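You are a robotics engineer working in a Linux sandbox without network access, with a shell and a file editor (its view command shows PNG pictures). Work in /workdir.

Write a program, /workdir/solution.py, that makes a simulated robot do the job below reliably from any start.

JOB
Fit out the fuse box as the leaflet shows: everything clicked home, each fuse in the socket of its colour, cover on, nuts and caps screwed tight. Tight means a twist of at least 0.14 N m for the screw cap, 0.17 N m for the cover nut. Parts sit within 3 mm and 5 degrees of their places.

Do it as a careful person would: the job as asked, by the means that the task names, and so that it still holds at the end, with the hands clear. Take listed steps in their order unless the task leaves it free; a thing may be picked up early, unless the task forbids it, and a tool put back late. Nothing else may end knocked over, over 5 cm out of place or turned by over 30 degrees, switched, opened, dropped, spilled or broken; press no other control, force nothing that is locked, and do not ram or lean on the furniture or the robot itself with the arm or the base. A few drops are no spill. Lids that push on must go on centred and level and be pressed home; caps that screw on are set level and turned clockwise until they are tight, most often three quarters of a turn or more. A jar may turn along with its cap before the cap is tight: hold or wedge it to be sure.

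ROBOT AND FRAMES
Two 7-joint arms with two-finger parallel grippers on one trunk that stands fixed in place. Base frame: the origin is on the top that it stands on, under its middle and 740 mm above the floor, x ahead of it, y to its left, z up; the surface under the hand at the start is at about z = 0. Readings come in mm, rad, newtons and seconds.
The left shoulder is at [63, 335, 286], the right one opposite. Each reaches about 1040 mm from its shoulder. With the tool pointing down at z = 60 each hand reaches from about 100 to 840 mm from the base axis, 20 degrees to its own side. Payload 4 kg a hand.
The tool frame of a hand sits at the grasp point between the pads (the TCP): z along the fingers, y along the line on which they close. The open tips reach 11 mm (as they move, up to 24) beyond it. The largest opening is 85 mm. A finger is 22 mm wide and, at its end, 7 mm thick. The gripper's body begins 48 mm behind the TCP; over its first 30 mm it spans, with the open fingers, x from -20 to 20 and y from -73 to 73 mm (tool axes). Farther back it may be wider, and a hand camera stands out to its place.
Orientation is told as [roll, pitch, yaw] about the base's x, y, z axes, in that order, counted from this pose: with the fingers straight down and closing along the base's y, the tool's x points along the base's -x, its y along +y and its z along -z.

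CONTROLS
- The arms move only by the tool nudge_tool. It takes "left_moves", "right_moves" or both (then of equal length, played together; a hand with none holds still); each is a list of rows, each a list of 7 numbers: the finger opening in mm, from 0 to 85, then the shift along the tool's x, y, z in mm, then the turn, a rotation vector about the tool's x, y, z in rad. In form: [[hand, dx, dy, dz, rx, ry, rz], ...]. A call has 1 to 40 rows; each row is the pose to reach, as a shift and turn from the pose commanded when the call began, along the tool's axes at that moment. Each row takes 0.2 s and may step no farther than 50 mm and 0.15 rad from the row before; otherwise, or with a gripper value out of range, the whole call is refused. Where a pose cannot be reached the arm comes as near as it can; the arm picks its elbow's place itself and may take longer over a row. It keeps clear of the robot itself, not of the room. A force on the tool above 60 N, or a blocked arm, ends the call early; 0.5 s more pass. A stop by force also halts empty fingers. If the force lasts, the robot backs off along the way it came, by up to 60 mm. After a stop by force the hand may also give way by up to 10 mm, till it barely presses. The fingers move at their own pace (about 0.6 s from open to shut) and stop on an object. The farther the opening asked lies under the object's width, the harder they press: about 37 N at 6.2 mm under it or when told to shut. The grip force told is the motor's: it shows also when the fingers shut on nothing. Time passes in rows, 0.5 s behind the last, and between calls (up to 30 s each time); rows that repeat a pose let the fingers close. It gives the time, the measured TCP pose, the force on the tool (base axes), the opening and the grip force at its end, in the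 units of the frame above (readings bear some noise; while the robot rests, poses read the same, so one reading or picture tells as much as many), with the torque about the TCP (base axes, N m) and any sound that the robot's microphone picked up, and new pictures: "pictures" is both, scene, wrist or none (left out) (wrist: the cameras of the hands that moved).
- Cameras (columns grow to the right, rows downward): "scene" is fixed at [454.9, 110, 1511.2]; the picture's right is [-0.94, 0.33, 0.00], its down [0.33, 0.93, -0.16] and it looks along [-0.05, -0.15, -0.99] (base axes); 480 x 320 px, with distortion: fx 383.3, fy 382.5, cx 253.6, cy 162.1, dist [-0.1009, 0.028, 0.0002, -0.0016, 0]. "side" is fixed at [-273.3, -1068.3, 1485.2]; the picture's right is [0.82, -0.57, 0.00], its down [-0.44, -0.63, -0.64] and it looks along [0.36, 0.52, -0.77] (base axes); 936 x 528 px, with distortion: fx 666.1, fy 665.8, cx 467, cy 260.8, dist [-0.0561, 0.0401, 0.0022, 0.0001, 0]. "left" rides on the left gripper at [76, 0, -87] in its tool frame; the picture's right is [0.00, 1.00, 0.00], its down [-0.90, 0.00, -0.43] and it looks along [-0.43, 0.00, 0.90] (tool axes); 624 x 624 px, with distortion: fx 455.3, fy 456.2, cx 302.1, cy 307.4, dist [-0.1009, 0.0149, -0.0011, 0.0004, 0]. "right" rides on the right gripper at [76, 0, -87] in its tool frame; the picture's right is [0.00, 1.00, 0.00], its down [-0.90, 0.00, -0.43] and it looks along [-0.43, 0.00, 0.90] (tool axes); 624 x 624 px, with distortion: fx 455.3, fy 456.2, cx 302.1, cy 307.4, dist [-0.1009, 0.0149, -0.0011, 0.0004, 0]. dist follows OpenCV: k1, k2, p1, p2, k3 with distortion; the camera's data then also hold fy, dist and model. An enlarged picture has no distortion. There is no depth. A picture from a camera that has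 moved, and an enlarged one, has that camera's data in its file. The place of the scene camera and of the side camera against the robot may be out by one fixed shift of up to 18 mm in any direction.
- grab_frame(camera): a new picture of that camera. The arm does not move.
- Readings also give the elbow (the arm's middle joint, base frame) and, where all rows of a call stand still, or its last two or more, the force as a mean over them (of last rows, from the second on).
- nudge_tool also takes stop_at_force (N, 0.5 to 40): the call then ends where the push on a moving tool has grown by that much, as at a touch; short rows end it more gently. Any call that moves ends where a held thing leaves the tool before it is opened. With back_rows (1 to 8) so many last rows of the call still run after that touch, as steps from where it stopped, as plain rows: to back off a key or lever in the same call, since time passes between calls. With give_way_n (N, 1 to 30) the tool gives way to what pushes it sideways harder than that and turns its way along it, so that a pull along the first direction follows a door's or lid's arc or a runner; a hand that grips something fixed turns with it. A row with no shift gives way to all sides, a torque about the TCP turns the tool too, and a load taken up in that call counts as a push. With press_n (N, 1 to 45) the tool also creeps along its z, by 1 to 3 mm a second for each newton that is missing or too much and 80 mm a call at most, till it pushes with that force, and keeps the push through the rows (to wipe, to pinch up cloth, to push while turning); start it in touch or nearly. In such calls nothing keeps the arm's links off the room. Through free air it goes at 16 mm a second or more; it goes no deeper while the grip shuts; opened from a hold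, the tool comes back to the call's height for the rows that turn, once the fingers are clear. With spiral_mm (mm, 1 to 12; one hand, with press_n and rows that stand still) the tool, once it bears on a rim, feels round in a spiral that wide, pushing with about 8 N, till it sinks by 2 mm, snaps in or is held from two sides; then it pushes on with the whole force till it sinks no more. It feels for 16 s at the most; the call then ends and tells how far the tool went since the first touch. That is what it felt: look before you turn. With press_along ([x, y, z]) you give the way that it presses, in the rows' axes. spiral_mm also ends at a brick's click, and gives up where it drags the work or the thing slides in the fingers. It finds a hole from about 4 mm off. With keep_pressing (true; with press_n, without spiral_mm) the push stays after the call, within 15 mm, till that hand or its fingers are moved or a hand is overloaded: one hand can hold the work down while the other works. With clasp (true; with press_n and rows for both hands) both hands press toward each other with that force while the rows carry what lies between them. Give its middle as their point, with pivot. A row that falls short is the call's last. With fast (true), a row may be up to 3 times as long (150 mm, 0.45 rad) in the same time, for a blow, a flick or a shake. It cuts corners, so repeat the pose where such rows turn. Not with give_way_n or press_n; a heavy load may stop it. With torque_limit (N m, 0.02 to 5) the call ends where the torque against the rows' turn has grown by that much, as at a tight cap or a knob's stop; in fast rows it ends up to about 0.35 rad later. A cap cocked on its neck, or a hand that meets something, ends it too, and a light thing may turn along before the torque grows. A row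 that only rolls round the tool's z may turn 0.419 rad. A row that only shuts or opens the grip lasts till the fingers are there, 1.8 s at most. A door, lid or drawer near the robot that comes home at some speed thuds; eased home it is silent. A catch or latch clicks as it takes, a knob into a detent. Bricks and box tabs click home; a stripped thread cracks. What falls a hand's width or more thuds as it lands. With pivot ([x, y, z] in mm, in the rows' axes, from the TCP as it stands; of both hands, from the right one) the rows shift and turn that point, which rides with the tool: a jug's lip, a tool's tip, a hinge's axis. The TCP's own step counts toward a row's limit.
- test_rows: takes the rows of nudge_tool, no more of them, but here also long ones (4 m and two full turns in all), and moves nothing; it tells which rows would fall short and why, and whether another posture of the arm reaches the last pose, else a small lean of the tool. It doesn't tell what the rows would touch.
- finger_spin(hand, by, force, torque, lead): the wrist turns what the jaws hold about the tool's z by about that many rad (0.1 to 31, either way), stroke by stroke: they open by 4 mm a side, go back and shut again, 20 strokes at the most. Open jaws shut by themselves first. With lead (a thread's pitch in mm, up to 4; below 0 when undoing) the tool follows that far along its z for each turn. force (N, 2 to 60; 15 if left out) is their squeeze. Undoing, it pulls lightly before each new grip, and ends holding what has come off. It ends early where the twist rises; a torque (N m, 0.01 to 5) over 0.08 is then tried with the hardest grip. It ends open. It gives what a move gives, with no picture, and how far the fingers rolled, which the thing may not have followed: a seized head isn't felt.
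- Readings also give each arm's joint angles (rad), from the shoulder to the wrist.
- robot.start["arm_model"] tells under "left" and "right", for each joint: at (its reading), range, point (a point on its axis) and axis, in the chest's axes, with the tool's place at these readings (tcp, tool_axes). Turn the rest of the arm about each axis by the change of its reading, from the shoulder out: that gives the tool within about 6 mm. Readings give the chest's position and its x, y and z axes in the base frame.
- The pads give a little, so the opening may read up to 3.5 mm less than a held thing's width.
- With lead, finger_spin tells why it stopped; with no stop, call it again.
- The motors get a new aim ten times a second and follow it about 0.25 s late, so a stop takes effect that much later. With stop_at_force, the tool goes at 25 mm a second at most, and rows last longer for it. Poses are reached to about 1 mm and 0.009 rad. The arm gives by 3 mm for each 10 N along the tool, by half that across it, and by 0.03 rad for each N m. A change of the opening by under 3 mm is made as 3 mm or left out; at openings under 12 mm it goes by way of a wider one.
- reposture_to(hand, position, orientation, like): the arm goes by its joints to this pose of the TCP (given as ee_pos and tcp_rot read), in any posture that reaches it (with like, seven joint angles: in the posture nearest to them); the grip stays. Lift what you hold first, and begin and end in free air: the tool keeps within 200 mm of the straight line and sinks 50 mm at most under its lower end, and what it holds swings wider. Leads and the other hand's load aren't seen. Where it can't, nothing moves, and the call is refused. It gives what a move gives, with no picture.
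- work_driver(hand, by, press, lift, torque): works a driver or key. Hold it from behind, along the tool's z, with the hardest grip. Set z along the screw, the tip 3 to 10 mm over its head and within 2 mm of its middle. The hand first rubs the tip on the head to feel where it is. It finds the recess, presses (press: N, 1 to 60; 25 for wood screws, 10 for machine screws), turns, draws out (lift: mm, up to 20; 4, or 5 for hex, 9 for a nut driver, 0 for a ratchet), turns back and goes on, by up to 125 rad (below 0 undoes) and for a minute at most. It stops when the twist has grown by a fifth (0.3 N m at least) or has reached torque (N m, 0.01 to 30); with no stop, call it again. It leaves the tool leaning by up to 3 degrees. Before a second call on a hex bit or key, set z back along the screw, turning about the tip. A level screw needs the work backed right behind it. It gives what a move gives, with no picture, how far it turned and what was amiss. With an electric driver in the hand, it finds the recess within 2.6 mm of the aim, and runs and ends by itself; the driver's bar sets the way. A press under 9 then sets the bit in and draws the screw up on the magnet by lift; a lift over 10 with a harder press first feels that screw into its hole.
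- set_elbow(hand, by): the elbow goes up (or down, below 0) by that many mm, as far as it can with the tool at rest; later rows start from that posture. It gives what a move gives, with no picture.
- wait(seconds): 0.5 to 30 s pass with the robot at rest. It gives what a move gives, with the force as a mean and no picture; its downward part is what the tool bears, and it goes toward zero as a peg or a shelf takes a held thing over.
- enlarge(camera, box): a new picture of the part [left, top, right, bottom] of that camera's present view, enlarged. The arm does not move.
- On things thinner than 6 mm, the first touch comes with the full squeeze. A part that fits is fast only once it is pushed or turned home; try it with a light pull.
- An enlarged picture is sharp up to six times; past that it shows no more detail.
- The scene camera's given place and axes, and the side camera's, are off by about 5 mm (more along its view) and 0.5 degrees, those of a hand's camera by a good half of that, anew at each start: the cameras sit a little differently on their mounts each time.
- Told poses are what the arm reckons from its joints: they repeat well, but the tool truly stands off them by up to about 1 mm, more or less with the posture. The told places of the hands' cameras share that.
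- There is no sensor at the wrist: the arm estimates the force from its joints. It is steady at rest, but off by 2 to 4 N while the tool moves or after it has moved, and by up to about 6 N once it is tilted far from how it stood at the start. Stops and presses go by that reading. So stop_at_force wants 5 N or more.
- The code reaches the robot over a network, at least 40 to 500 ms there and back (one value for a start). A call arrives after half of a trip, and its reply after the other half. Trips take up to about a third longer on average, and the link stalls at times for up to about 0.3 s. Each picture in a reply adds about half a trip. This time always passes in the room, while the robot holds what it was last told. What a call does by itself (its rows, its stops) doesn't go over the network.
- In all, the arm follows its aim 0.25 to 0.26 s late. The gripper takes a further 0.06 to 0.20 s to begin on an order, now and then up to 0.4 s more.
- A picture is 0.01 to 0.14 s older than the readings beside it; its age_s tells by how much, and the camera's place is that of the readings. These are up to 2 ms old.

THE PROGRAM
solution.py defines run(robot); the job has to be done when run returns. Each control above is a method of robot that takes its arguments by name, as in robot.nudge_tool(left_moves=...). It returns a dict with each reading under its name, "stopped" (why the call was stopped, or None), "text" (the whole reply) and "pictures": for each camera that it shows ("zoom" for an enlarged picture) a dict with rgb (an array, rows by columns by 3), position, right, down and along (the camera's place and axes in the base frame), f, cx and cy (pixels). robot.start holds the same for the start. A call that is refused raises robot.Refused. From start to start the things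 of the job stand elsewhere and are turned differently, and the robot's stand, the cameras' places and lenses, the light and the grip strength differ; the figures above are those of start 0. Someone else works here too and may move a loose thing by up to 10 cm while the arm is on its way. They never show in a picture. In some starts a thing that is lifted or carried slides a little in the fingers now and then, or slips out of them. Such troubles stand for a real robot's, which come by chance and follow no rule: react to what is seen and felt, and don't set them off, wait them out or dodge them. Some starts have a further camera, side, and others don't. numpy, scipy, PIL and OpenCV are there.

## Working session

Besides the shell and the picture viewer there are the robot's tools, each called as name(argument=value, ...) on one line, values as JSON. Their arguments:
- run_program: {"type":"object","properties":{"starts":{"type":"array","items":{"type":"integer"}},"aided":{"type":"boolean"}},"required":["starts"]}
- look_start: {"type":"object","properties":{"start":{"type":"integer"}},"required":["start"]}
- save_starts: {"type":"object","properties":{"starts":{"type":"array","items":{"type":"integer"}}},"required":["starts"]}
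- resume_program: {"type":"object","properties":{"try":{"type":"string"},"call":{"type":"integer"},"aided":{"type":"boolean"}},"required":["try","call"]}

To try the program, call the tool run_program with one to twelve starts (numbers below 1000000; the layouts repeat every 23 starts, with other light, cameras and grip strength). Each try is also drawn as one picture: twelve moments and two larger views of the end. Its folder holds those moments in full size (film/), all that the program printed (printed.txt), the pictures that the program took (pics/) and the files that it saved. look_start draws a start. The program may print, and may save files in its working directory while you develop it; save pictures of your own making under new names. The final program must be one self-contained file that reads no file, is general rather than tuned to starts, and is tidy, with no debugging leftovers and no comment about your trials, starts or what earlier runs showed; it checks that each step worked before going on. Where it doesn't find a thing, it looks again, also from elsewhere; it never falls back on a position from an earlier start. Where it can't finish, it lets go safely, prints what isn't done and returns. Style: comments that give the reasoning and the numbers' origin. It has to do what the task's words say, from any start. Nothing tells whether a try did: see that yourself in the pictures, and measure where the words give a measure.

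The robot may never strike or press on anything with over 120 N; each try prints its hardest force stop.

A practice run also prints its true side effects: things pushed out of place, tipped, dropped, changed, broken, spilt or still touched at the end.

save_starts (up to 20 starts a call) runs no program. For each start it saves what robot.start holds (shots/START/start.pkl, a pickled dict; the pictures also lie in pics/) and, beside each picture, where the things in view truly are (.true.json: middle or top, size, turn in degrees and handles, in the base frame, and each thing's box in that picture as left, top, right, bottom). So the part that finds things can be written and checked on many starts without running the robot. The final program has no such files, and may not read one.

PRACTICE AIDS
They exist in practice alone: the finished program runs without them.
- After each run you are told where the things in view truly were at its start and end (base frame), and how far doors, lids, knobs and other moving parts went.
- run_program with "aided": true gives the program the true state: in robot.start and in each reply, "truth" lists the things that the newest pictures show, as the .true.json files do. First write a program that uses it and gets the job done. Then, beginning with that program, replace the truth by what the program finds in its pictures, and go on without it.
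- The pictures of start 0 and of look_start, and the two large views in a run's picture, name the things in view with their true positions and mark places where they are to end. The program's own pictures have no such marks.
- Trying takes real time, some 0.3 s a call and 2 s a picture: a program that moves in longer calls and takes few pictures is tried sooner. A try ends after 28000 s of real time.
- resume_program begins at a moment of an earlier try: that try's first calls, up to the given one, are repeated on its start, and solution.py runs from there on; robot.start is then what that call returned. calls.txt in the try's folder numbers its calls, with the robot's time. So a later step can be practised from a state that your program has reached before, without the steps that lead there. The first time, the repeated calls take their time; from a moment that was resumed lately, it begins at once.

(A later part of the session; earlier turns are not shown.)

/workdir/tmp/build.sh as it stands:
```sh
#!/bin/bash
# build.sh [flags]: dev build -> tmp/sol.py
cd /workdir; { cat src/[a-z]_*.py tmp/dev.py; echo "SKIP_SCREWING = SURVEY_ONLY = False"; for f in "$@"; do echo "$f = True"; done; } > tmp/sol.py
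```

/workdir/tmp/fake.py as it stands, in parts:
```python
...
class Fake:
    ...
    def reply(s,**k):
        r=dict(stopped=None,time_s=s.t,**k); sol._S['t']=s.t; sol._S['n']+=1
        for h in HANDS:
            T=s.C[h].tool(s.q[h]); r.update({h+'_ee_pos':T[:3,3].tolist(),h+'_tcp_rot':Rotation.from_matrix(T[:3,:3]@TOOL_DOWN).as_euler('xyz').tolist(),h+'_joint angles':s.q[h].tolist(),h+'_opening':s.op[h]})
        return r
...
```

```bash
cd /workdir; cat src/i_job.py
```

```text
# -------------------------------------------------------------------------------- the job

LOOKING_DOWN = np.diag([1.0, -1.0, -1.0])  # a camera's axes
SURVEY_HEIGHT = 530.0  # from here a picture spans 700 mm and the smallest part 18 pixels
ATTEMPTS = 8  # picks for one part, counting those that stand it up


class Job(Planner):
    def __init__(self, robot):
        super().__init__([Arm(robot, hand) for hand in HANDS])
        self.robot = robot
        self.lookouts = [lookout for arm in self.arms for lookout in self.lookouts_of(arm)]
        self.socket_colours = None
        self.visiting = None  # the visit under way

    # .................................................................... getting about

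    def travel(self, arm, goal):
        if arm is not self.in_use:
            self.park()
            self.in_use = arm
        refused = []
        while len(refused) < 4:
            try:
                for q in self.route(arm, goal, refused):
                    arm.go(q)
                return
            except self.robot.Refused as refusal:
                log("   refused:", refusal)  # dev
                refused.append(q)
        raise Trouble(f"the {arm.hand} arm refuses the way")

    def park(self):
        if self.in_use:
            self.travel(self.in_use, np.r_[PARKED[:6], self.in_use.q[6].clip(-2, 2)])
            self.in_use = None

    def picture(self, arm):
        return arm.picture(np.vstack([MAST, self.other(arm).balls()]))

    # .................................................................. finding things

    def lookouts_of(self, arm):
        """Poses from which the arm's camera looks straight down, each with a rough posture
        and the cells that the robot doesn't hide from there."""
        for azimuth, radius, roll in itertools.product(circle(12), (170, 330, 500), circle(6)):
            eye = arm.chain.shoulder * [1, 1, 0] + turn(2, azimuth) @ [radius, 0, SURVEY_HEIGHT]
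            camera = pose(eye, turn(2, azimuth + roll) @ LOOKING_DOWN)
            T = camera @ inverse(arm.camera_pose)
            postures, awkward = arm.chain.postures(T)
            if len(postures) and awkward.min() < 5:
                q = postures[awkward.argmin()]
                local = placed(inverse(camera), CELLS)
                shown = (np.abs(local[:, :2]) < 0.58 * local[:, 2:]).all(1)  # the picture less its rim
                balls = np.vstack([self.spheres(arm), *np.hstack(arm.chain.balls(q[None], hand_balls(WIDEST)))])
                shown[shown] = in_sight(eye, CELLS[shown], balls + [0, 0, 0, 4])
                yield arm, T, q, shown

    def tour(self, odds, count):
        """Pictures from on high, each from where the most is to be gained for the time.
        odds tells for each cell how likely the thing sought is there."""
        lookouts = list(self.lookouts)
        while count and lookouts:
            odds = odds * (gap(np.c_[CELLS + 3 * UP, 0 * odds][:, None], self.settled(), MAST) > 0)
            worth = [odds[shown].sum() / (4 + travel_time(arm.q, q) + HAND_CHANGE * (arm is not self.in_use))
                     for arm, _, q, shown in lookouts]
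            arm, T, _, shown = lookouts.pop(np.argmax(worth))
            q = self.posture(arm, T)
            if q is None:
                continue
            try:
                self.travel(arm, q)
            except Trouble:
                continue
            if arm.opening < WIDEST:
                arm.fingers(WIDEST)
            view = self.picture(arm)
            yield view
            count -= 1
            # Bare wood settles a cell.  Anything else that no known thing explains calls for
            # another look, though less so each time.
            index, inside = view.lookup(view.project(CELLS))
            open_ = inside & ~view.taken_by(self.settled())[index]
            bare = cv2.erode(view.wood.astype(np.uint8), np.ones((11, 11), np.uint8))[index] > 0
            odds = odds * np.select([open_ & bare, open_, shown], [0.003, 0.7, 0.6], 1)

    def settled(self):
        """The things whose places are certain."""
        return [] if self.box is None else self.furniture + [p for p in self.parts if not p.doubted]

    def missing(self):
        found = [part.kind for part in self.parts if not part.doubted]
        return [kind for kind in KINDS if found.count(kind) < kind.count]

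    def notice(self, view):
        """Add the missing parts that a picture shows."""
        for part in find_parts(view, self.missing(), self.settled(), self.on_bench):
            if part.kind in self.missing():
                doubted = [p for p in self.parts if p.kind is part.kind and p.doubted]
                if doubted:
                    self.parts.remove(min(doubted, key=lambda p: length(p.centre - part.centre)))
                self.parts.append(part)
                log("   found", part.kind, part.centre.round(), "up %.1f quality %.2f" % (part.T[2, 2], part.quality))  # dev

    def search(self, enough, count):
        """Look round the bench till enough() holds: first where parts were lost, within the
        100 mm that someone may have moved them, and then outward from the box."""
        odds = np.exp(-(length(CELLS - self.box[:3, 3]) / 550) ** 4)
        for part in self.parts:
            if part.doubted:
                odds = odds + 300 * np.exp(-(length((CELLS - part.centre)[:, :2]) / 120) ** 2)
        for view in self.tour(odds * self.on_bench(CELLS), count) if not enough() else ():
            self.notice(view)
            if enough():
                break

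    def calibrate(self, arm):
        """Learn how the camera truly sits on the hand, and where the box is.

        The box lies level on the bench, and has to come out at one place whichever way the
        hand is turned over it.  Returns the pictures."""
        postures = [self.posture(arm, pose(self.box[:3, 3] + 340 * UP, turn(2, roll) @ LOOKING_DOWN)
                                 @ inverse(arm.camera_pose)) for roll in circle(12)]
        postures = sorted((q for q in postures if q is not None and abs(q[6]) < 2.4), key=lambda q: q[6])
        if not postures:
            raise Trouble(f"the {arm.hand} hand can't look at the box")
        if abs(postures[-1][6] - arm.q[6]) < abs(postures[0][6] - arm.q[6]):
            postures.reverse()
        views, sightings = [], []
        for q in (postures[0], postures[len(postures) // 2], postures[-1]):
            self.travel(arm, q)
            view = self.picture(arm)
            T, support = fit_edges([view], BOX, self.box, LOOSE * [1, 1, 1, 0.1, 0.1, 0.1], (14, 9, 6, 4, 2, 2))
            log("   box", (T @ inverse(self.box))[:3, :3].round(4)[[2, 0, 1], [1, 2, 0]], T[:3, 3].round(1), "support %.2f" % support)  # dev
            if support > GOOD:
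                views.append(view)
                sightings.append(inverse(view.T) @ T)
        if len(views) < 2:
            raise Trouble(f"the {arm.hand} hand's camera doesn't make out the box")

        def unpack(x):
            return pose(x[:3], Rotation.from_rotvec(x[3:6]).as_matrix()), self.box @ pose([*x[6:8], 0], turn(2, x[8]))

        def misfit(x):
            mount, box = unpack(x)
            errors = np.array([inverse(box) @ view.told @ mount @ seen for view, seen in zip(views, sightings)])
            # An arm's told pose is good to about 0.5 mm and 2 mrad, its camera's to 3 mm and 6 mrad.
            return np.r_[errors[:, :3, 3].ravel() / 0.5, Rotation.from_matrix(errors[:, :3, :3]).as_rotvec().ravel() / 0.002,
                         x[:3] / 3, x[3:6] / 0.006]

        fit = least_squares(misfit, np.zeros(9), x_scale="jac")
        arm.camera.mount, arm.box = unpack(fit.x)
        log("   mount", fit.x[:3].round(2), (fit.x[3:6] * 1000).round(1), "box", arm.box[:3, 3].round(1), fit.x[8].round(4), "misfit", fit.fun.round(1))  # dev
        return views

    def get_to_know(self):
        """Find the box, calibrate both cameras on it, read its labels and find the parts."""
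        left, right = self.arms
        for arm in (right, left):
            arm.move(raised(arm.aim, max(440 - arm.T[2, 3], 0)), step=45)
        self.in_use = left
        for view in self.tour(np.exp(-(length(CELLS - [320, 0, 0]) / 200) ** 2), 8):
            box = find_box(view)
            if box is not None:
                break
        else:
            raise Trouble("the fuse box can't be found")
        self.box = pose(box[:3, 3] * [1, 1, 0], turn(2, np.arctan2(box[1, 0], box[0, 0])))
        self.furniture, views = furniture(self.box), []
        for arm in (self.in_use, self.other(self.in_use)):
            views += self.calibrate(arm)
            self.box, self.furniture = arm.box, furniture(arm.box)
        self.socket_colours = read_labels(views, self.box)
        for view in views:
            self.notice(view)
        self.search(lambda: not self.missing(), 16)

    # .................................................................. taking a part

    def choose(self, kind):
        """A loose part of this kind, the nearest to the box; searched for if there is none."""
        def loose():
            return [p for p in self.parts if p.kind is kind and not p.doubted and not p.installed]

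        self.search(loose, 12)
        if not loose():
            raise Trouble(f"no {kind} is to be found")
        return min(loose(), key=lambda p: length(p.centre - self.box[:3, 3]))

    def look_closely(self, arm, part):
        view, others = self.picture(arm), [t for t in self.settled() if t is not part]
        seen, _ = match_at(view, part.kind, part.centre, view.taken_by(others), others, 0.3)
        log("   close look", seen and ((seen.centre - part.centre).round(1), "up %.1f quality %.2f" % (seen.T[2, 2], seen.quality)))  # dev
        if seen is None or seen.quality < 0.35:
            part.doubted = True
            self.notice(view)
            raise Trouble(f"the {part.kind} isn't where it was")
        part.T = seen.T

    def come_to(self, part, goal):
        """Plan, bring the hand to look at the part, and plan again with what it saw, till the
        hand is where the plan wants it."""
        looked = False
        for _ in range(4):
            pick, place, final = self.plan(part, goal)
            arm, back, self.visiting = pick.arm, pick.free[0], pick
            log("  plan", arm.hand, "final" if final else place.at[:3, 3].round(), "lean %.0f %.0f" % tuple(np.degrees(np.arccos(-v.T[2, 2].clip(-1, 1))) for v in (pick, place)), "opening", pick.opening, "cost %.1f %.1f" % (pick.cost, place.cost))  # dev
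            if looked and length((arm.T - back)[:3, 3]) < 25 and angle_between(arm.T, back) < 0.3:
                return pick, place, final
            self.travel(arm, pick.q_free)
            if len(pick.free) > 1 or arm.opening < WIDEST:
                arm.move(back, WIDEST)
            self.look_closely(arm, part)
            looked = True
        raise Trouble(f"the {part.kind} looks different from each side")

    def take(self, part, pick):
        arm, grip, others = pick.arm, pick.grip, self.things(but=part)
        # A last look with the tips 8 mm short of the part, in case it has just been moved.
        depth = tip_reach(grip.width) - placed(inverse(grip.T), part.shape.skin)[:, 2].min() + 8
        arm.move(pick.T @ pose((0, 0, -depth)), pick.opening)
        view = self.picture(arm)
        part.T, support = fit_edges([view], part.shape, pick.at, ON_BENCH * [0.1, 0.1, 1, 1, 1, 0.1], (7, 4, 2), others)
        score, judged, _ = colour_match(view, part.shape, part.T, view.taken_by([]))
        log("   last look", (part.T - pick.at)[:3, 3].round(1), "%.3f" % angle_between(part.T, pick.at), "support %.2f colour %.2f" % (support, score / max(judged, 1)))  # dev
        if score < 0.1 * judged or length((part.T - pick.at)[:3, 3]) > 4:
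            part.doubted = True
            raise Trouble(f"the {part.kind} has been moved")
        T = part.T @ grip.T
        if arm.move(T, step=15, touch=8) and length((arm.T - T)[:3, 3]) > 1.5:
            part.doubted = True
            raise Trouble(f"the fingers met something on their way to the {part.kind}")
        arm.held = inverse(grip.T)
        arm.grasp(part, grip.width)
        for way in pick.laden:
            arm.move(way)

    # .................................................................. leaving a part

    def withdraw(self, place, T):
        """Open the fingers and take the hand back from the pose T along its own axis."""
        arm = place.arm
        if arm.part:
            arm.release(place.opening)
        arm.move(T @ pose((0, 0, -BACK)))
        for way in place.free[1:]:
            arm.move(way)

    def put_down(self, place):
        arm, part = place.arm, place.arm.part
        self.travel(arm, place.q_laden)
        for way in place.laden[-2::-1]:
            arm.move(way)
        arm.move(raised(place.T, 8))
        # It may have slid in the fingers, so the bench is felt for.
        arm.move(raised(place.T, -6), step=3, touch=6)
        part.T = place.at
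        self.withdraw(place, arm.T)

    def line_up(self, arm):
        """Measure the held part and the box in one picture, so that the arm's and the camera's
        errors drop out of the difference.  Corrects arm.held and returns the box's pose."""
        part, view, axes = arm.part, self.picture(arm), arm.T[:3, :3]
        expected = arm.T @ arm.held
        # Between the pads a part can slide along x and z and swing about y.  One picture is
        # weak on depth and swing, so these are left as they were unless they have clearly changed.
        loose, s1 = fit_edges([view], part.shape, expected, np.array([3, 1, 3, 0.01, 0.1, 0.01]), (16, 12, 8, 5, 3, 2), axes=axes)
        tight, s2 = fit_edges([view], part.shape, expected, np.array([1, 1, 0.02, 0.001, 0.001, 0.005]), (6, 4, 2), axes=axes)
        slid = length((loose - expected)[:3, 3]) > 2 or angle_between(loose, expected) > 0.06
        for name, T, s in (("loose", loose, s1), ("tight", tight, s2)):  # dev
            log("   held", name, (axes.T @ (placed(T, part.shape.centre) - placed(expected, part.shape.centre))).round(2), (axes.T @ Rotation.from_matrix(T[:3, :3] @ expected[:3, :3].T).as_rotvec() * 57.3).round(1), "support %.2f" % s)  # dev
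        part.T = loose if slid and s1 > s2 else tight
        arm.held = inverse(arm.T) @ part.T
        if part.kind is COVER_KIND:  # it hides the box
            return arm.box
        box, support = fit_edges([view], BOX, arm.box, np.array([2, 2, 2, 0.001, 0.001, 0.003]), (8, 5, 3, 2), self.parts)
        log("   box", (inverse(arm.box) @ box)[:3, 3].round(2), "support %.2f" % support)  # dev
        return box if support > 0.3 else arm.box

    def put_in(self, place):
        """Bring the held part to its place in the box and press or screw it home."""
        arm, part = place.arm, place.arm.part
        kind, goal = part.kind, inverse(self.box) @ place.at
        self.travel(arm, place.q_laden)
        for _ in range(3):
            arm.move(raised(arm.box @ goal @ inverse(arm.held), kind.hover - kind.seat))
            home = self.line_up(arm) @ goal @ inverse(arm.held)
            arm.move(raised(home, arm.aim[2, 3] - home[2, 3]))
            if self.press_home(arm, kind, home):
                break
            arm.move(raised(arm.T, 12))
        else:
            raise Trouble(f"the {kind} doesn't go in")
        if kind.pitch and not SKIP_SCREWING:
            self.screw_tight(arm, part, home)
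        part.T, part.installed = arm.box @ goal, True
        self.withdraw(place, arm.T)
        view = self.picture(arm)
        T, support = fit_edges([view], part.shape, part.T, LEVEL * [0.3, 0.3, 1, 1, 1, 1], (8, 5, 3, 2), self.things(but=part))
        log("   check", (inverse(part.T) @ T)[:3, 3].round(1), "%.3f support %.2f" % (angle_between(T, part.T), support))  # dev

    def press_home(self, arm, kind, home):
        """Lower the held part and push it in; tells whether it went.  A screw part only has to
        enter.  home is the tool's pose with the part seated."""
        def foot():
            return kind.seat + arm.T[2, 3] - home[2, 3]

        arm.heard = []
        arm.move(raised(home, -2), step=5, touch=6)
        log("   touch %.1f" % foot(), (arm.T - home)[:2, 3].round(1))  # dev
        if foot() > kind.entered:
            arm.press(kind.push, spiral_mm=3)
            log("   spiral %.1f" % foot(), (arm.T - home)[:2, 3].round(1), arm.stopped)  # dev
        else:
            arm.press(kind.push)
        log("   pressed %.1f" % foot(), arm.heard)  # dev
        return foot() < kind.entered

    def screw_tight(self, arm, part, home):
        kind, rolled = part.kind, 0
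        # The thread is used up after so many rad; two more turns allow for finding its start.
        enough = 2 * np.pi * ((kind.entered - kind.seat) / kind.pitch + 2)
        while rolled < enough:
            angle, tight = arm.spin(min(30, enough - rolled + 0.1), kind.torque, kind.pitch)
            rolled += abs(angle)
            log("   rolled %.1f, tool %.1f over home" % (rolled, arm.T[2, 3] - home[2, 3]))  # dev
            if tight:
                return
            if arm.stopped or abs(angle) < 0.1:
                break
        part.doubted = True
        raise Trouble(f"the {kind} doesn't tighten ({arm.stopped})")

    # ....................................................................... the steps

    def recover(self):
        """After trouble: leave a held part on the bench, and get the hand up into free air."""
        arm = self.in_use
        if arm is None:
            return
        if arm.part is None and arm.opening == 0:
            arm.fingers(min(arm.width + 10, WIDEST))
        arm.aim = arm.T
        if arm.T[2, 3] < 150:
            arm.move(raised(arm.T, LIFT) if arm.part else arm.T @ pose((0, 0, -70)))
        if arm.part:
            part, grip = arm.part, Grip(inverse(arm.held), arm.held_width, False)
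            rest = max(part.kind.rests, key=lambda T: T[2, :3] @ part.T[2, :3])
            for spot in self.free_spots(part, part.centre):
                place = self.visit(arm, part, grip, pose(spot, turn(2, circle(24))) @ rest, arm.q, LEAVE)
                if place:
                    return self.put_down(place)

    def fit(self, kind, goal):
        """Get a part of this kind home at the goal pose; tells whether that worked."""
        self.shunned = []
        for _ in range(ATTEMPTS):
            self.visiting = None
            try:
                part = self.choose(kind)
                pick, place, final = self.come_to(part, goal)
                self.take(part, pick)
                self.visiting = place
                if final:
                    self.put_in(place)
                    return True
                self.put_down(place)
            except (Trouble, self.robot.Refused) as trouble:
                print(f"{kind}: {trouble}")
                if self.visiting:  # next time another posture is preferred
                    self.shunned.append((self.visiting.arm, self.visiting.q))
                try:
                    self.recover()
                except (Trouble, self.robot.Refused) as more:
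                    print(f"{kind}: {more}")
        return False

    def steps(self):
        """The leaflet's steps in their order: kinds of part with their places in the box."""
        places = ([(GROMMET_KIND, at) for at in GROMMET_AT]
                  + [(EARTH_BAR, (POCKET_X, RAIL_Y)), (NEUTRAL_BAR, (-POCKET_X, RAIL_Y))]
                  + [(kind, ((i - 1.5) * SLOT_PITCH, RAIL_Y)) for i, kind in enumerate(MODULES)]
                  + [(FUSES[colour], at) for colour, at in zip(self.socket_colours, SOCKET_AT)]
                  + [(COVER_KIND, (0, 0))]
                  + [(NUT_KIND, at) for at in STUD_AT] + [(CAP_KIND, at) for at in SOCKET_AT])
        return [(kind, self.box @ pose((*at, kind.seat))) for kind, at in places]


def run(robot):
    job = Job(robot)
    try:
        job.get_to_know()
        steps = job.steps()
        while steps and job.fit(*steps[0]):
            steps.pop(0)
        if steps:
            print("Not done:", ", ".join(kind.name for kind, _ in steps))
        job.park()
    except (Trouble, robot.Refused) as trouble:
        print("Not done:", trouble)
```

```bash
cd /workdir; bash tmp/build.sh SKIP_SCREWING && cp tmp/sol.py solution.py && python -c "import ast;ast.parse(open('solution.py').read())"
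```

```text
(no output)
```

run_program(starts=[1])

```text
start 1: the program ran to its end; ended at 170 s after 76 calls; force stops 0; side effects: none; picture: runs/015_start1/film.png
truly, at the start (base frame, mm): bottle fuse middle [477.0, -1.0, 25.0], turned -14.0 degrees; bottle fuse middle [552.0, -402.0, 25.0], turned 10.0 degrees; bottle fuse middle [270.0, -346.0, 25.0], turned -57.0 degrees; bottle fuse middle [234.0, -238.0, 25.0], turned 129.0 degrees; fuse box cover middle [334.0, 345.0, 35.0], turned -98.0 degrees; screw cap middle [470.0, -251.0, 17.0], turned -18.0 degrees; screw cap middle [543.0, -245.0, 17.0], turned -65.0 degrees; screw cap middle [291.0, -255.0, 17.0], turned 175.0 degrees; screw cap middle [618.0, -273.0, 17.0], turned 108.0 degrees; main switch middle [162.0, -415.0, 18.0], turned -24.0 degrees; earth-leakage breaker middle [118.0, -64.0, 18.0], turned 179.0 degrees; staircase timer middle [473.0, -492.0, 18.0], turned -67.0 degrees; bell transformer middle [47.0, -171.0, 18.0], turned 97.0 degrees; neutral bar middle [480.0, -383.0, 7.0], turned -71.0 degrees; earth bar middle [149.0, -202.0, 7.0], turned 177.0 degrees; cable grommet middle [73.0, 250.0, 13.0], turned 44.0 degrees
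truly, at the end (base frame, mm): bottle fuse middle [477.0, -1.0, 25.0], turned -14.0 degrees; bottle fuse middle [552.0, -402.0, 25.0], turned 10.0 degrees; bottle fuse middle [270.0, -346.0, 25.0], turned -57.0 degrees; bottle fuse middle [234.0, -238.0, 25.0], turned 129.0 degrees; fuse box cover middle [334.0, 345.0, 35.0], turned -98.0 degrees; screw cap middle [470.0, -251.0, 17.0], turned -18.0 degrees; screw cap middle [543.0, -245.0, 17.0], turned -65.0 degrees; screw cap middle [291.0, -255.0, 17.0], turned 175.0 degrees; screw cap middle [618.0, -273.0, 17.0], turned 108.0 degrees; main switch middle [162.0, -415.0, 18.0], turned -24.0 degrees; earth-leakage breaker middle [118.0, -64.0, 18.0], turned 179.0 degrees; staircase timer middle [473.0, -492.0, 18.0], turned -67.0 degrees; bell transformer middle [47.0, -171.0, 18.0], turned 97.0 degrees; neutral bar middle [480.0, -383.0, 7.0], turned -71.0 degrees; earth bar middle [149.0, -202.0, 7.0], turned 177.0 degrees; cable grommet middle [73.0, 250.0, 13.0], turned 44.0 degrees
[ 618. -276.   17.] up 1.0 quality 0.76
  25   79.7    found cap [ 542. -248.   17.] up 1.0 quality 0.73
  25   79.7    found cap [ 470. -253.   17.] up 1.0 quality 0.71
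  25   79.7    found cap [ 291. -256.   17.] up 1.0 quality 0.70
  25   79.7    found yellow fuse [ 234. -239.   25.] up 1.0 quality 0.91
  25   79.7    found red fuse [ 551. -404.   25.] up 1.0 quality 1.00
  25   79.7    found green fuse [478.  -3.  25.] up 1.0 quality 0.87
  25   79.7    found blue fuse [ 270. -347.   25.] up 1.0 quality 1.00
  27   84.9    found bell transformer [  47. -172.   18.] up 0.0 quality 0.86
  38  108.1    found nut [ -9. 411.   6.] up 1.0 quality 0.68
  38  108.1 STEP grommet real 137
  38  108.1   plan right final lean 0 0 opening 41.0 cost 4.6 13.0
  42  118.2    close look (array([ 0.9, -1.2, -0. ]), 'up 1.0 quality 0.86')
  42  118.2   plan right final lean 0 0 opening 41.0 cost 1.5 13.0
  44  119.7    last look [ 0.2  0.1 -0.1] 0.000 support 0.70 colour 0.94
  50  127.5    held loose [-1.67 -1.17  1.54] [0.2 0.5 0. ] support 0.63
  50  127.5    held tight [-0.61 -1.06 -0.  ] [-0. -0. -0.] support 0.56
  50  127.5    box [-0.41 -0.1   0.19] support 0.74
  52  130.1    touch 17.1 [ 1.1 -0.8]
  53  131.6    pressed 14.6 ['None', 'snap']
grommet: the right hand fell short of its aim (None)
  56  135.5   plan right [120. 140.   0.] lean 15 15 opening 41.0 cost 4.2 3.6
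  59  140.6    close look None
grommet: the grommet isn't where it was
  60  142.1   plan right final lean 0 0 opening 41.0 cost 2.4 18.3
  62  144.8    close look (array([ 0.2, -0.5, -0.1]), 'up 1.0 quality 0.85')
  62  144.8   plan right final lean 0 0 opening 41.0 cost 1.4 18.3
  64  146.8    last look [-0.1 -0.3 -0.1] 0.000 support 0.71 colour 0.89
grommet: the right hand fell short of its aim (None)
grommet: the right hand fell short of its aim (None)
  70  156.7   plan right final lean 0 0 opening 41.0 cost 2.9 19.4
  72  161.0    !! nudge_tool None thud
grommet: the grommet slipped out of the fingers
  74  163.8    found grommet [ 74. 248.  13.] up -1.0 quality 0.93
grommet: no hand reaches the place of the grommet
grommet: no hand reaches the place of the grommet
grommet: no hand reaches the place of the grommet
grommet: no hand reaches the place of the grommet
Not done: grommet, grommet, grommet, earth bar, neutral bar, main switch, earth-leakage breaker, timer, bell transformer, green fuse, red fuse, blue fuse, yellow fuse, cover, nut, nut, cap, cap, cap, cap
  76  169.7 END real 228
```

```bash
cd /workdir; cat runs/015_start1/printed.txt | head -60; sed -n 45,80p runs/015_start1/calls.txt | cut -c1-250; ls runs/015_start1 runs/015_start1/pics
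```

```text
   6   10.0    box [ 0. -0. -0.] [326.5  16.6   3.5] support 0.88
   8   13.3    box [0. 0. 0.] [324.7  17.6   3.7] support 0.89
  11   22.3    box [ 0. -0. -0.] [324.7  14.2   3.7] support 0.89
  11   22.3    mount [ 0.48 -1.56  3.63] [ 0.5 -1.2 -0. ] box [324.8  15.9   0. ] -0.0003 misfit [ 0.2  0.3 -0.2 -0.1 -0.3  0.2 -0.1  0.   0.2  0.4  0.3  0.1  0.2  0.3  0.1  0.2  0.8 -0.2  0.2 -0.5  1.2  0.1 -0.2 -0. ]
  15   35.7    box [ 0. -0. -0.] [326.   10.2   7.1] support 0.91
  17   39.2    box [-0. -0. -0.] [323.1  11.4   7.3] support 0.89
  20   49.4    box [ 0.  0. -0.] [327.8  15.5   7.5] support 0.91
  20   49.4    mount [ 3.43 -1.48  7.23] [ 1.8 -3.1  0. ] box [325.4  13.4   0. ] -0.0042 misfit [ 0.2 -0.1 -0.2 -0.1  0.   0.1 -0.1  0.   0.5  0.2  0.1  0.1  0.3 -0.  -0.1  0.1 -0.1 -0.   1.1 -0.5  2.4  0.3 -0.5  0. ]
  20   49.4    found grommet [126. 118.  13.] up 1.0 quality 0.81
  20   49.4    found nut [147.  65.   6.] up 1.0 quality 0.65
  20   49.4    found earth-leakage breaker [118. -65.  18.] up 0.0 quality 0.64
  23   73.1    found cover [336. 344.  35.] up 1.0 quality 0.99
  23   73.1    found earth bar [ 149. -202.    7.] up -0.0 quality 0.90
  23   73.1    found grommet [ 74. 250.  13.] up 1.0 quality 0.89
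  23   73.1    found grommet [ 21. 196.  13.] up 1.0 quality 0.88
  25   79.7    found main switch [ 161. -416.   18.] up -0.0 quality 0.86
  25   79.7    found timer [ 472. -494.   18.] up 0.0 quality 0.87
  25   79.7    found neutral bar [ 479. -385.    7.] up 0.0 quality 0.86
  25   79.7    found cap [ 618. -276.   17.] up 1.0 quality 0.76
  25   79.7    found cap [ 542. -248.   17.] up 1.0 quality 0.73
  25   79.7    found cap [ 470. -253.   17.] up 1.0 quality 0.71
  25   79.7    found cap [ 291. -256.   17.] up 1.0 quality 0.70
  25   79.7    found yellow fuse [ 234. -239.   25.] up 1.0 quality 0.91
  25   79.7    found red fuse [ 551. -404.   25.] up 1.0 quality 1.00
  25   79.7    found green fuse [478.  -3.  25.] up 1.0 quality 0.87
  25   79.7    found blue fuse [ 270. -347.   25.] up 1.0 quality 1.00
  27   84.9    found bell transformer [  47. -172.   18.] up 0.0 quality 0.86
  38  108.1    found nut [ -9. 411.   6.] up 1.0 quality 0.68
  38  108.1 STEP grommet real 137
  38  108.1   plan right final lean 0 0 opening 41.0 cost 4.6 13.0
  42  118.2    close look (array([ 0.9, -1.2, -0. ]), 'up 1.0 quality 0.86')
  42  118.2   plan right final lean 0 0 opening 41.0 cost 1.5 13.0
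  44  119.7    last look [ 0.2  0.1 -0.1] 0.000 support 0.70 colour 0.94
  50  127.5    held loose [-1.67 -1.17  1.54] [0.2 0.5 0. ] support 0.63
  50  127.5    held tight [-0.61 -1.06 -0.  ] [-0. -0. -0.] support 0.56
  50  127.5    box [-0.41 -0.1   0.19] support 0.74
  52  130.1    touch 17.1 [ 1.1 -0.8]
  53  131.6    pressed 14.6 ['None', 'snap']
grommet: the right hand fell short of its aim (None)
  56  135.5   plan right [120. 140.   0.] lean 15 15 opening 41.0 cost 4.2 3.6
  59  140.6    close look None
grommet: the grommet isn't where it was
  60  142.1   plan right final lean 0 0 opening 41.0 cost 2.4 18.3
  62  144.8    close look (array([ 0.2, -0.5, -0.1]), 'up 1.0 quality 0.85')
  62  144.8   plan right final lean 0 0 opening 41.0 cost 1.4 18.3
  64  146.8    last look [-0.1 -0.3 -0.1] 0.000 support 0.71 colour 0.89
grommet: the right hand fell short of its aim (None)
grommet: the right hand fell short of its aim (None)
  70  156.7   plan right final lean 0 0 opening 41.0 cost 2.9 19.4
  72  161.0    !! nudge_tool None thud
grommet: the grommet slipped out of the fingers
  74  163.8    found grommet [ 74. 248.  13.] up -1.0 quality 0.93
grommet: no hand reaches the place of the grommet
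grommet: no hand reaches the place of the grommet
grommet: no hand reaches the place of the grommet
grommet: no hand reaches the place of the grommet
Not done: grommet, grommet, grommet, earth bar, neutral bar, main switch, earth-leakage breaker, timer, bell transformer, green fuse, red fuse, blue fuse, yellow fuse, cover, nut, nut, cap, cap, cap, cap
  76  169.7 END real 228
45 121.4 s nudge_tool
46 122.5 s nudge_tool
47 124.1 s nudge_tool
48 126.1 s reposture_to
49 127.5 s nudge_tool
50 127.5 s grab_frame
51 128.4 s nudge_tool
52 130.1 s nudge_tool
53 131.6 s nudge_tool
54 133.0 s nudge_tool
55 134.4 s nudge_tool
56 135.5 s nudge_tool
57 139.2 s reposture_to
58 140.6 s nudge_tool
59 140.6 s grab_frame
60 142.1 s nudge_tool
61 144.8 s reposture_to
62 144.8 s grab_frame
63 146.8 s nudge_tool
64 146.9 s grab_frame
65 148.5 s nudge_tool
66 149.7 s nudge_tool
67 151.0 s nudge_tool
68 153.8 s reposture_to
69 155.2 s nudge_tool
70 156.7 s nudge_tool
71 159.7 s reposture_to
72 161.0 s nudge_tool
73 163.8 s reposture_to
74 163.8 s grab_frame
75 167.0 s reposture_to
76 169.7 s reposture_to
runs/015_start1:
calls.txt
film
film.png
pics
printed.txt
record.pkl
solution.py

runs/015_start1/pics:
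000_left.json
000_left.png
000_right.json
000_right.png
000_scene.json
000_scene.png
000_side.json
000_side.png
005_left.json
005_left.png
007_left.json
007_left.png
010_left.json
010_left.png
014_left.json
014_left.png
020_right.json
020_right.png
023_right.json
023_right.png
027_right.json
027_right.png
032_right.json
032_right.png
035_right.json
035_right.png
038_right.json
038_right.png
041_right.json
041_right.png
044_right.json
044_right.png
050_left.json
050_left.png
052_left.json
052_left.png
057_right.json
057_right.png
060_right.json
060_right.png
067_right.json
067_right.png
078_right.json
078_right.png
081_right.json
081_right.png
083_right.json
083_right.png
095_right.json
095_right.png
```

View /workdir/runs/015_start1/film.png

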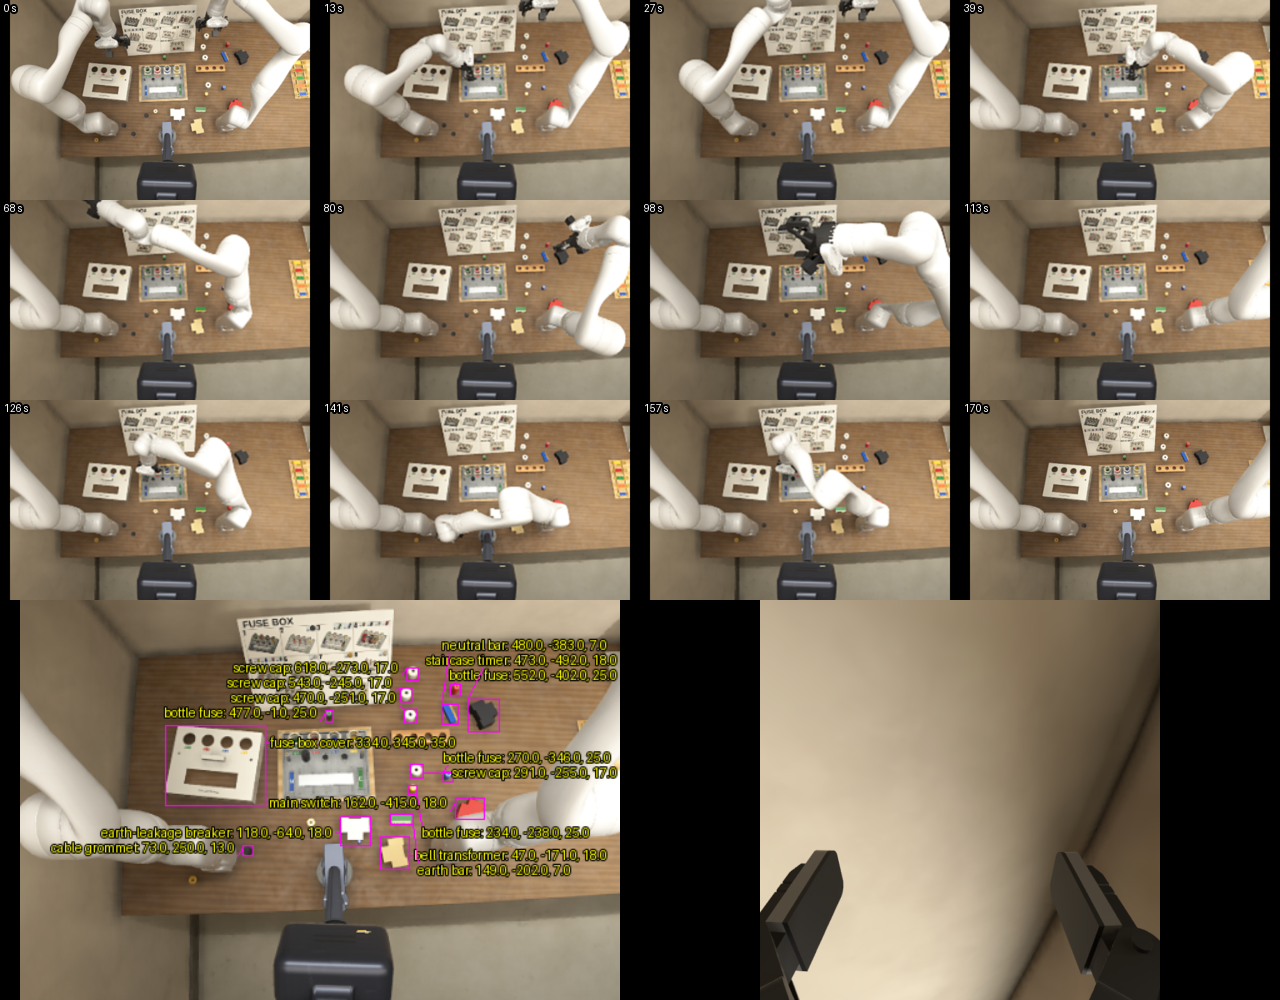

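```bash
cd /workdir; cat > tmp/rec.py <<'E'
import pickle, sys, numpy as np, cv2
def load(run):
    out=[]
    with open(f'/workdir/runs/{run}/record.pkl','rb') as f:
        while True:
            try: out.append(pickle.load(f))
            except EOFError: break
    return out
def pic(reply, cam):
    p=dict(reply['pictures'][cam]); p['rgb']=cv2.imdecode(p['rgb'], cv2.IMREAD_UNCHANGED); return p
def show(rec,a,b):
    for i in range(a,min(b+1,len(rec))):
        name,k,r=rec[i]
        hand='left' if (k.get('hand')=='left' or 'left_moves' in k or k.get('camera')=='left') else 'right'
        kk={x:(('%d rows last %s'%(len(v),np.round(v[-1],2).tolist())) if x.endswith('_moves') else np.round(v,2).tolist() if isinstance(v,list) else v) for x,v in k.items() if x not in('like','hand','camera')}
        if isinstance(r,str): print(i,name,hand,kk,'REFUSED',r); continue
        if name in('grab_frame','enlarge'): print(i,name,hand); continue
        print(i,name[:5],hand,kk,'\n      t',r.get('time_s'),'pos',r.get(hand+'_ee_pos'),'rot',r.get(hand+'_tcp_rot'),'F',r.get(hand+'_force'),'open',r.get(hand+'_opening'),r.get(hand+'_finger_force'),'|',r.get('stopped'),r.get('heard'))
if __name__=='__main__':
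    show(load(sys.argv[1]),int(sys.argv[2]),int(sys.argv[3]))
E
python tmp/rec.py 015_start1 43 74
```

```text
43 nudge right {'right_moves': '3 rows last [41.0, -0.91, -1.24, 85.03, -0.0, 0.0, -0.0]'} 
      t 119.7 pos [126.5, 116.5, 57.1] rot [0.002, 0.001, 0.002] F [-1.8, -0.5, 1.5] open 40.9 0.1 | None None
44 grab_frame right
45 nudge right {'right_moves': '2 rows last [41.0, -0.15, 0.11, 25.08, -0.0, -0.0, 0.0]', 'stop_at_force': 8} 
      t 121.4 pos [126.7, 117.3, 32.4] rot [0.004, 0.001, 0.002] F [-0.9, 0.1, 2.6] open 40.9 0.1 | None None
46 nudge right {'right_moves': '1 rows last [0.0, 0.0, 0.0, 0.0, 0.0, 0.0, 0.0]'} 
      t 122.5 pos [126.7, 117.2, 32.3] rot [0.002, 0.001, 0.002] F [-0.8, 0.2, 2.4] open 24.8 33.9 | None None
47 nudge right {'right_moves': '4 rows last [0.0, 0.15, -0.11, -110.08, 0.0, 0.0, -0.0]'} 
      t 124.1 pos [126.5, 117.4, 143.0] rot [0.004, 0.001, 0.002] F [0.7, -0.8, 0.5] open 24.8 33.7 | None None
48 repos right {'position': [345.63, 71.35, 159.4], 'orientation': [0.0, -0.0, -0.27]} 
      t 126.1 pos [346.4, 71.7, 159.5] rot [0.002, -0.004, -0.265] F [-1.8, 1.2, 1.6] open 24.8 34.1 | None None
49 nudge right {'right_moves': '4 rows last [0.0, -0.0, 0.0, 94.6, 0.0, 0.0, -0.0]'} 
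      t 127.5 pos [345.2, 71.3, 65.0] rot [0.002, -0.004, -0.263] F [0.5, 0.1, 0.6] open 24.8 33.2 | None None
50 grab_frame right
51 nudge right {'right_moves': '1 rows last [0.0, 2.11, 1.47, 0.0, -0.0, -0.01, -0.0]'} 
      t 128.4 pos [344.2, 73.6, 64.7] rot [0.002, -0.004, -0.263] F [0.3, -0.6, 0.0] open 24.8 34.1 | None None
52 nudge right {'right_moves': '4 rows last [0.0, 0.13, -0.05, 15.67, -0.0, 0.0, -0.0]', 'stop_at_force': 6} 
      t 130.1 pos [345.1, 72.5, 51.6] rot [0.002, -0.007, -0.264] F [0.5, 1.2, 0.3] open 24.8 34.2 | stopped in row 4 (right hand): the force on the tool changed by as much as was asked; the commanded pose now lies on the row's line, as far along as the tool got None
53 nudge right {'right_moves': '5 rows last [0.0, 0.0, 0.0, 0.0, 0.0, 0.0, 0.0]', 'press_n': 32} 
      t 131.6 pos [345.4, 72.8, 49.1] rot [0.002, -0.01, -0.265] F [-4.8, -9.6, 32.2] open 24.8 33.6 | None snap
54 nudge right {'right_moves': '1 rows last [33.0, 0.0, 0.0, 0.0, 0.0, 0.0, 0.0]'} 
      t 133.0 pos [345.2, 72.7, 49.1] rot [0.002, -0.01, -0.265] F [-1.3, 0.4, 2.6] open 33.1 0.0 | None None
55 nudge right {'right_moves': '4 rows last [33.0, 0.0, 0.0, -110.0, 0.0, -0.0, -0.0]'} 
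      t 134.4 pos [343.1, 72.7, 144.1] rot [0.004, -0.01, -0.265] F [-1.0, -0.8, 1.2] open 33.7 0.1 | None None
56 nudge right {'right_moves': '3 rows last [33.0, 0.0, 0.0, -70.0, 0.0, 0.0, 0.0]'} 
      t 135.5 pos [342.5, 72.8, 214.8] rot [0.004, -0.01, -0.265] F [-0.7, 0.0, 0.3] open 33.7 0.1 | None None
57 repos right {'position': [56.42, 220.51, 133.58], 'orientation': [-0.0, -0.26, 1.05]} 
      t 139.2 pos [56.0, 220.8, 133.6] rot [-0.003, -0.26, 1.049] F [-0.2, -0.3, 1.5] open 33.7 0.1 | None None
58 nudge right {'right_moves': '1 rows last [85.0, -0.0, 0.0, -0.0, 0.0, 0.0, -0.0]'} 
      t 140.6 pos [56.1, 220.9, 133.4] rot [-0.001, -0.258, 1.049] F [0.0, -0.3, 1.5] open 85.1 0.2 | None None
59 grab_frame right
60 nudge right {'right_moves': '3 rows last [85.0, 0.0, -0.0, -70.0, 0.0, -0.0, 0.0]'} 
      t 142.1 pos [47.6, 204.3, 201.7] rot [-0.002, -0.26, 1.047] F [-3.1, 0.6, -0.3] open 85.1 0.0 | None None
61 repos right {'position': [21.32, 196.03, 142.8], 'orientation': [0.0, -0.0, 0.26]} 
      t 144.8 pos [21.2, 196.2, 142.4] rot [0.002, 0.002, 0.26] F [-0.9, -1.4, 2.1] open 85.1 0.0 | None None
62 grab_frame right
63 nudge right {'right_moves': '3 rows last [41.0, -0.02, -0.56, 85.06, -0.0, 0.0, 0.0]'} 
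      t 146.8 pos [21.5, 195.6, 57.5] rot [0.0, 0.002, 0.262] F [-0.6, 0.2, 0.7] open 40.9 0.1 | None None
64 grab_frame right
65 nudge right {'right_moves': '2 rows last [41.0, 0.15, -0.32, 25.05, -0.0, -0.0, -0.0]', 'stop_at_force': 8} 
      t 148.5 pos [21.6, 195.0, 32.3] rot [0.0, 0.002, 0.262] F [-1.6, 0.4, 2.3] open 40.9 0.1 | None None
66 nudge right {'right_moves': '1 rows last [0.0, 0.0, 0.0, 0.0, 0.0, 0.0, 0.0]'} 
      t 149.7 pos [21.6, 195.0, 32.2] rot [0.0, 0.002, 0.262] F [-1.6, 0.6, 2.1] open 24.8 34.1 | None None
67 nudge right {'right_moves': '4 rows last [0.0, -0.15, 0.32, -110.05, 0.0, 0.0, 0.0]'} 
      t 151.0 pos [22.1, 195.5, 143.2] rot [-0.002, 0.002, 0.26] F [-1.6, -0.4, 0.9] open 24.8 33.7 | None None
68 repos right {'position': [345.63, 71.35, 159.4], 'orientation': [0.0, -0.0, -0.27]} 
      t 153.8 pos [345.7, 71.4, 159.4] rot [0.0, -0.003, -0.264] F [-3.1, 0.5, 0.9] open 24.8 33.8 | None None
69 nudge right {'right_moves': '4 rows last [0.0, -0.0, 0.0, 94.6, 0.0, 0.0, 0.0]'} 
      t 155.2 pos [346.0, 71.6, 74.1] rot [0.005, -0.002, -0.262] F [-4.8, -4.4, 22.2] open 24.8 34.1 | None None
70 nudge right {'right_moves': '4 rows last [0.0, -0.22, 0.55, -110.0, -0.0, 0.0, -0.0]'} 
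      t 156.7 pos [345.8, 71.8, 175.4] rot [0.002, -0.004, -0.262] F [-0.7, 0.2, -0.8] open 24.8 33.6 | None None
71 repos right {'position': [345.32, 71.7, 285.4], 'orientation': [-0.0, -0.0, 0.26]} 
      t 159.7 pos [345.7, 71.7, 285.9] rot [0.002, -0.007, 0.262] F [-0.6, 0.6, 0.0] open 24.8 33.6 | None None
72 nudge right {'right_moves': '1 rows last [85.0, -0.0, 0.0, -0.0, 0.0, 0.0, -0.0]'} 
      t 161.0 pos [345.7, 71.7, 285.7] rot [0.002, -0.007, 0.262] F [-0.6, 0.6, 0.1] open 85.1 0.1 | None thud
73 repos right {'position': [91.76, 170.97, 418.95], 'orientation': [-0.0, 0.44, -0.0]} 
      t 163.8 pos [91.3, 171.0, 418.5] rot [-0.003, 0.44, -0.006] F [-0.3, -0.4, 1.8] open 85.1 0.0 | None None
74 grab_frame right
```

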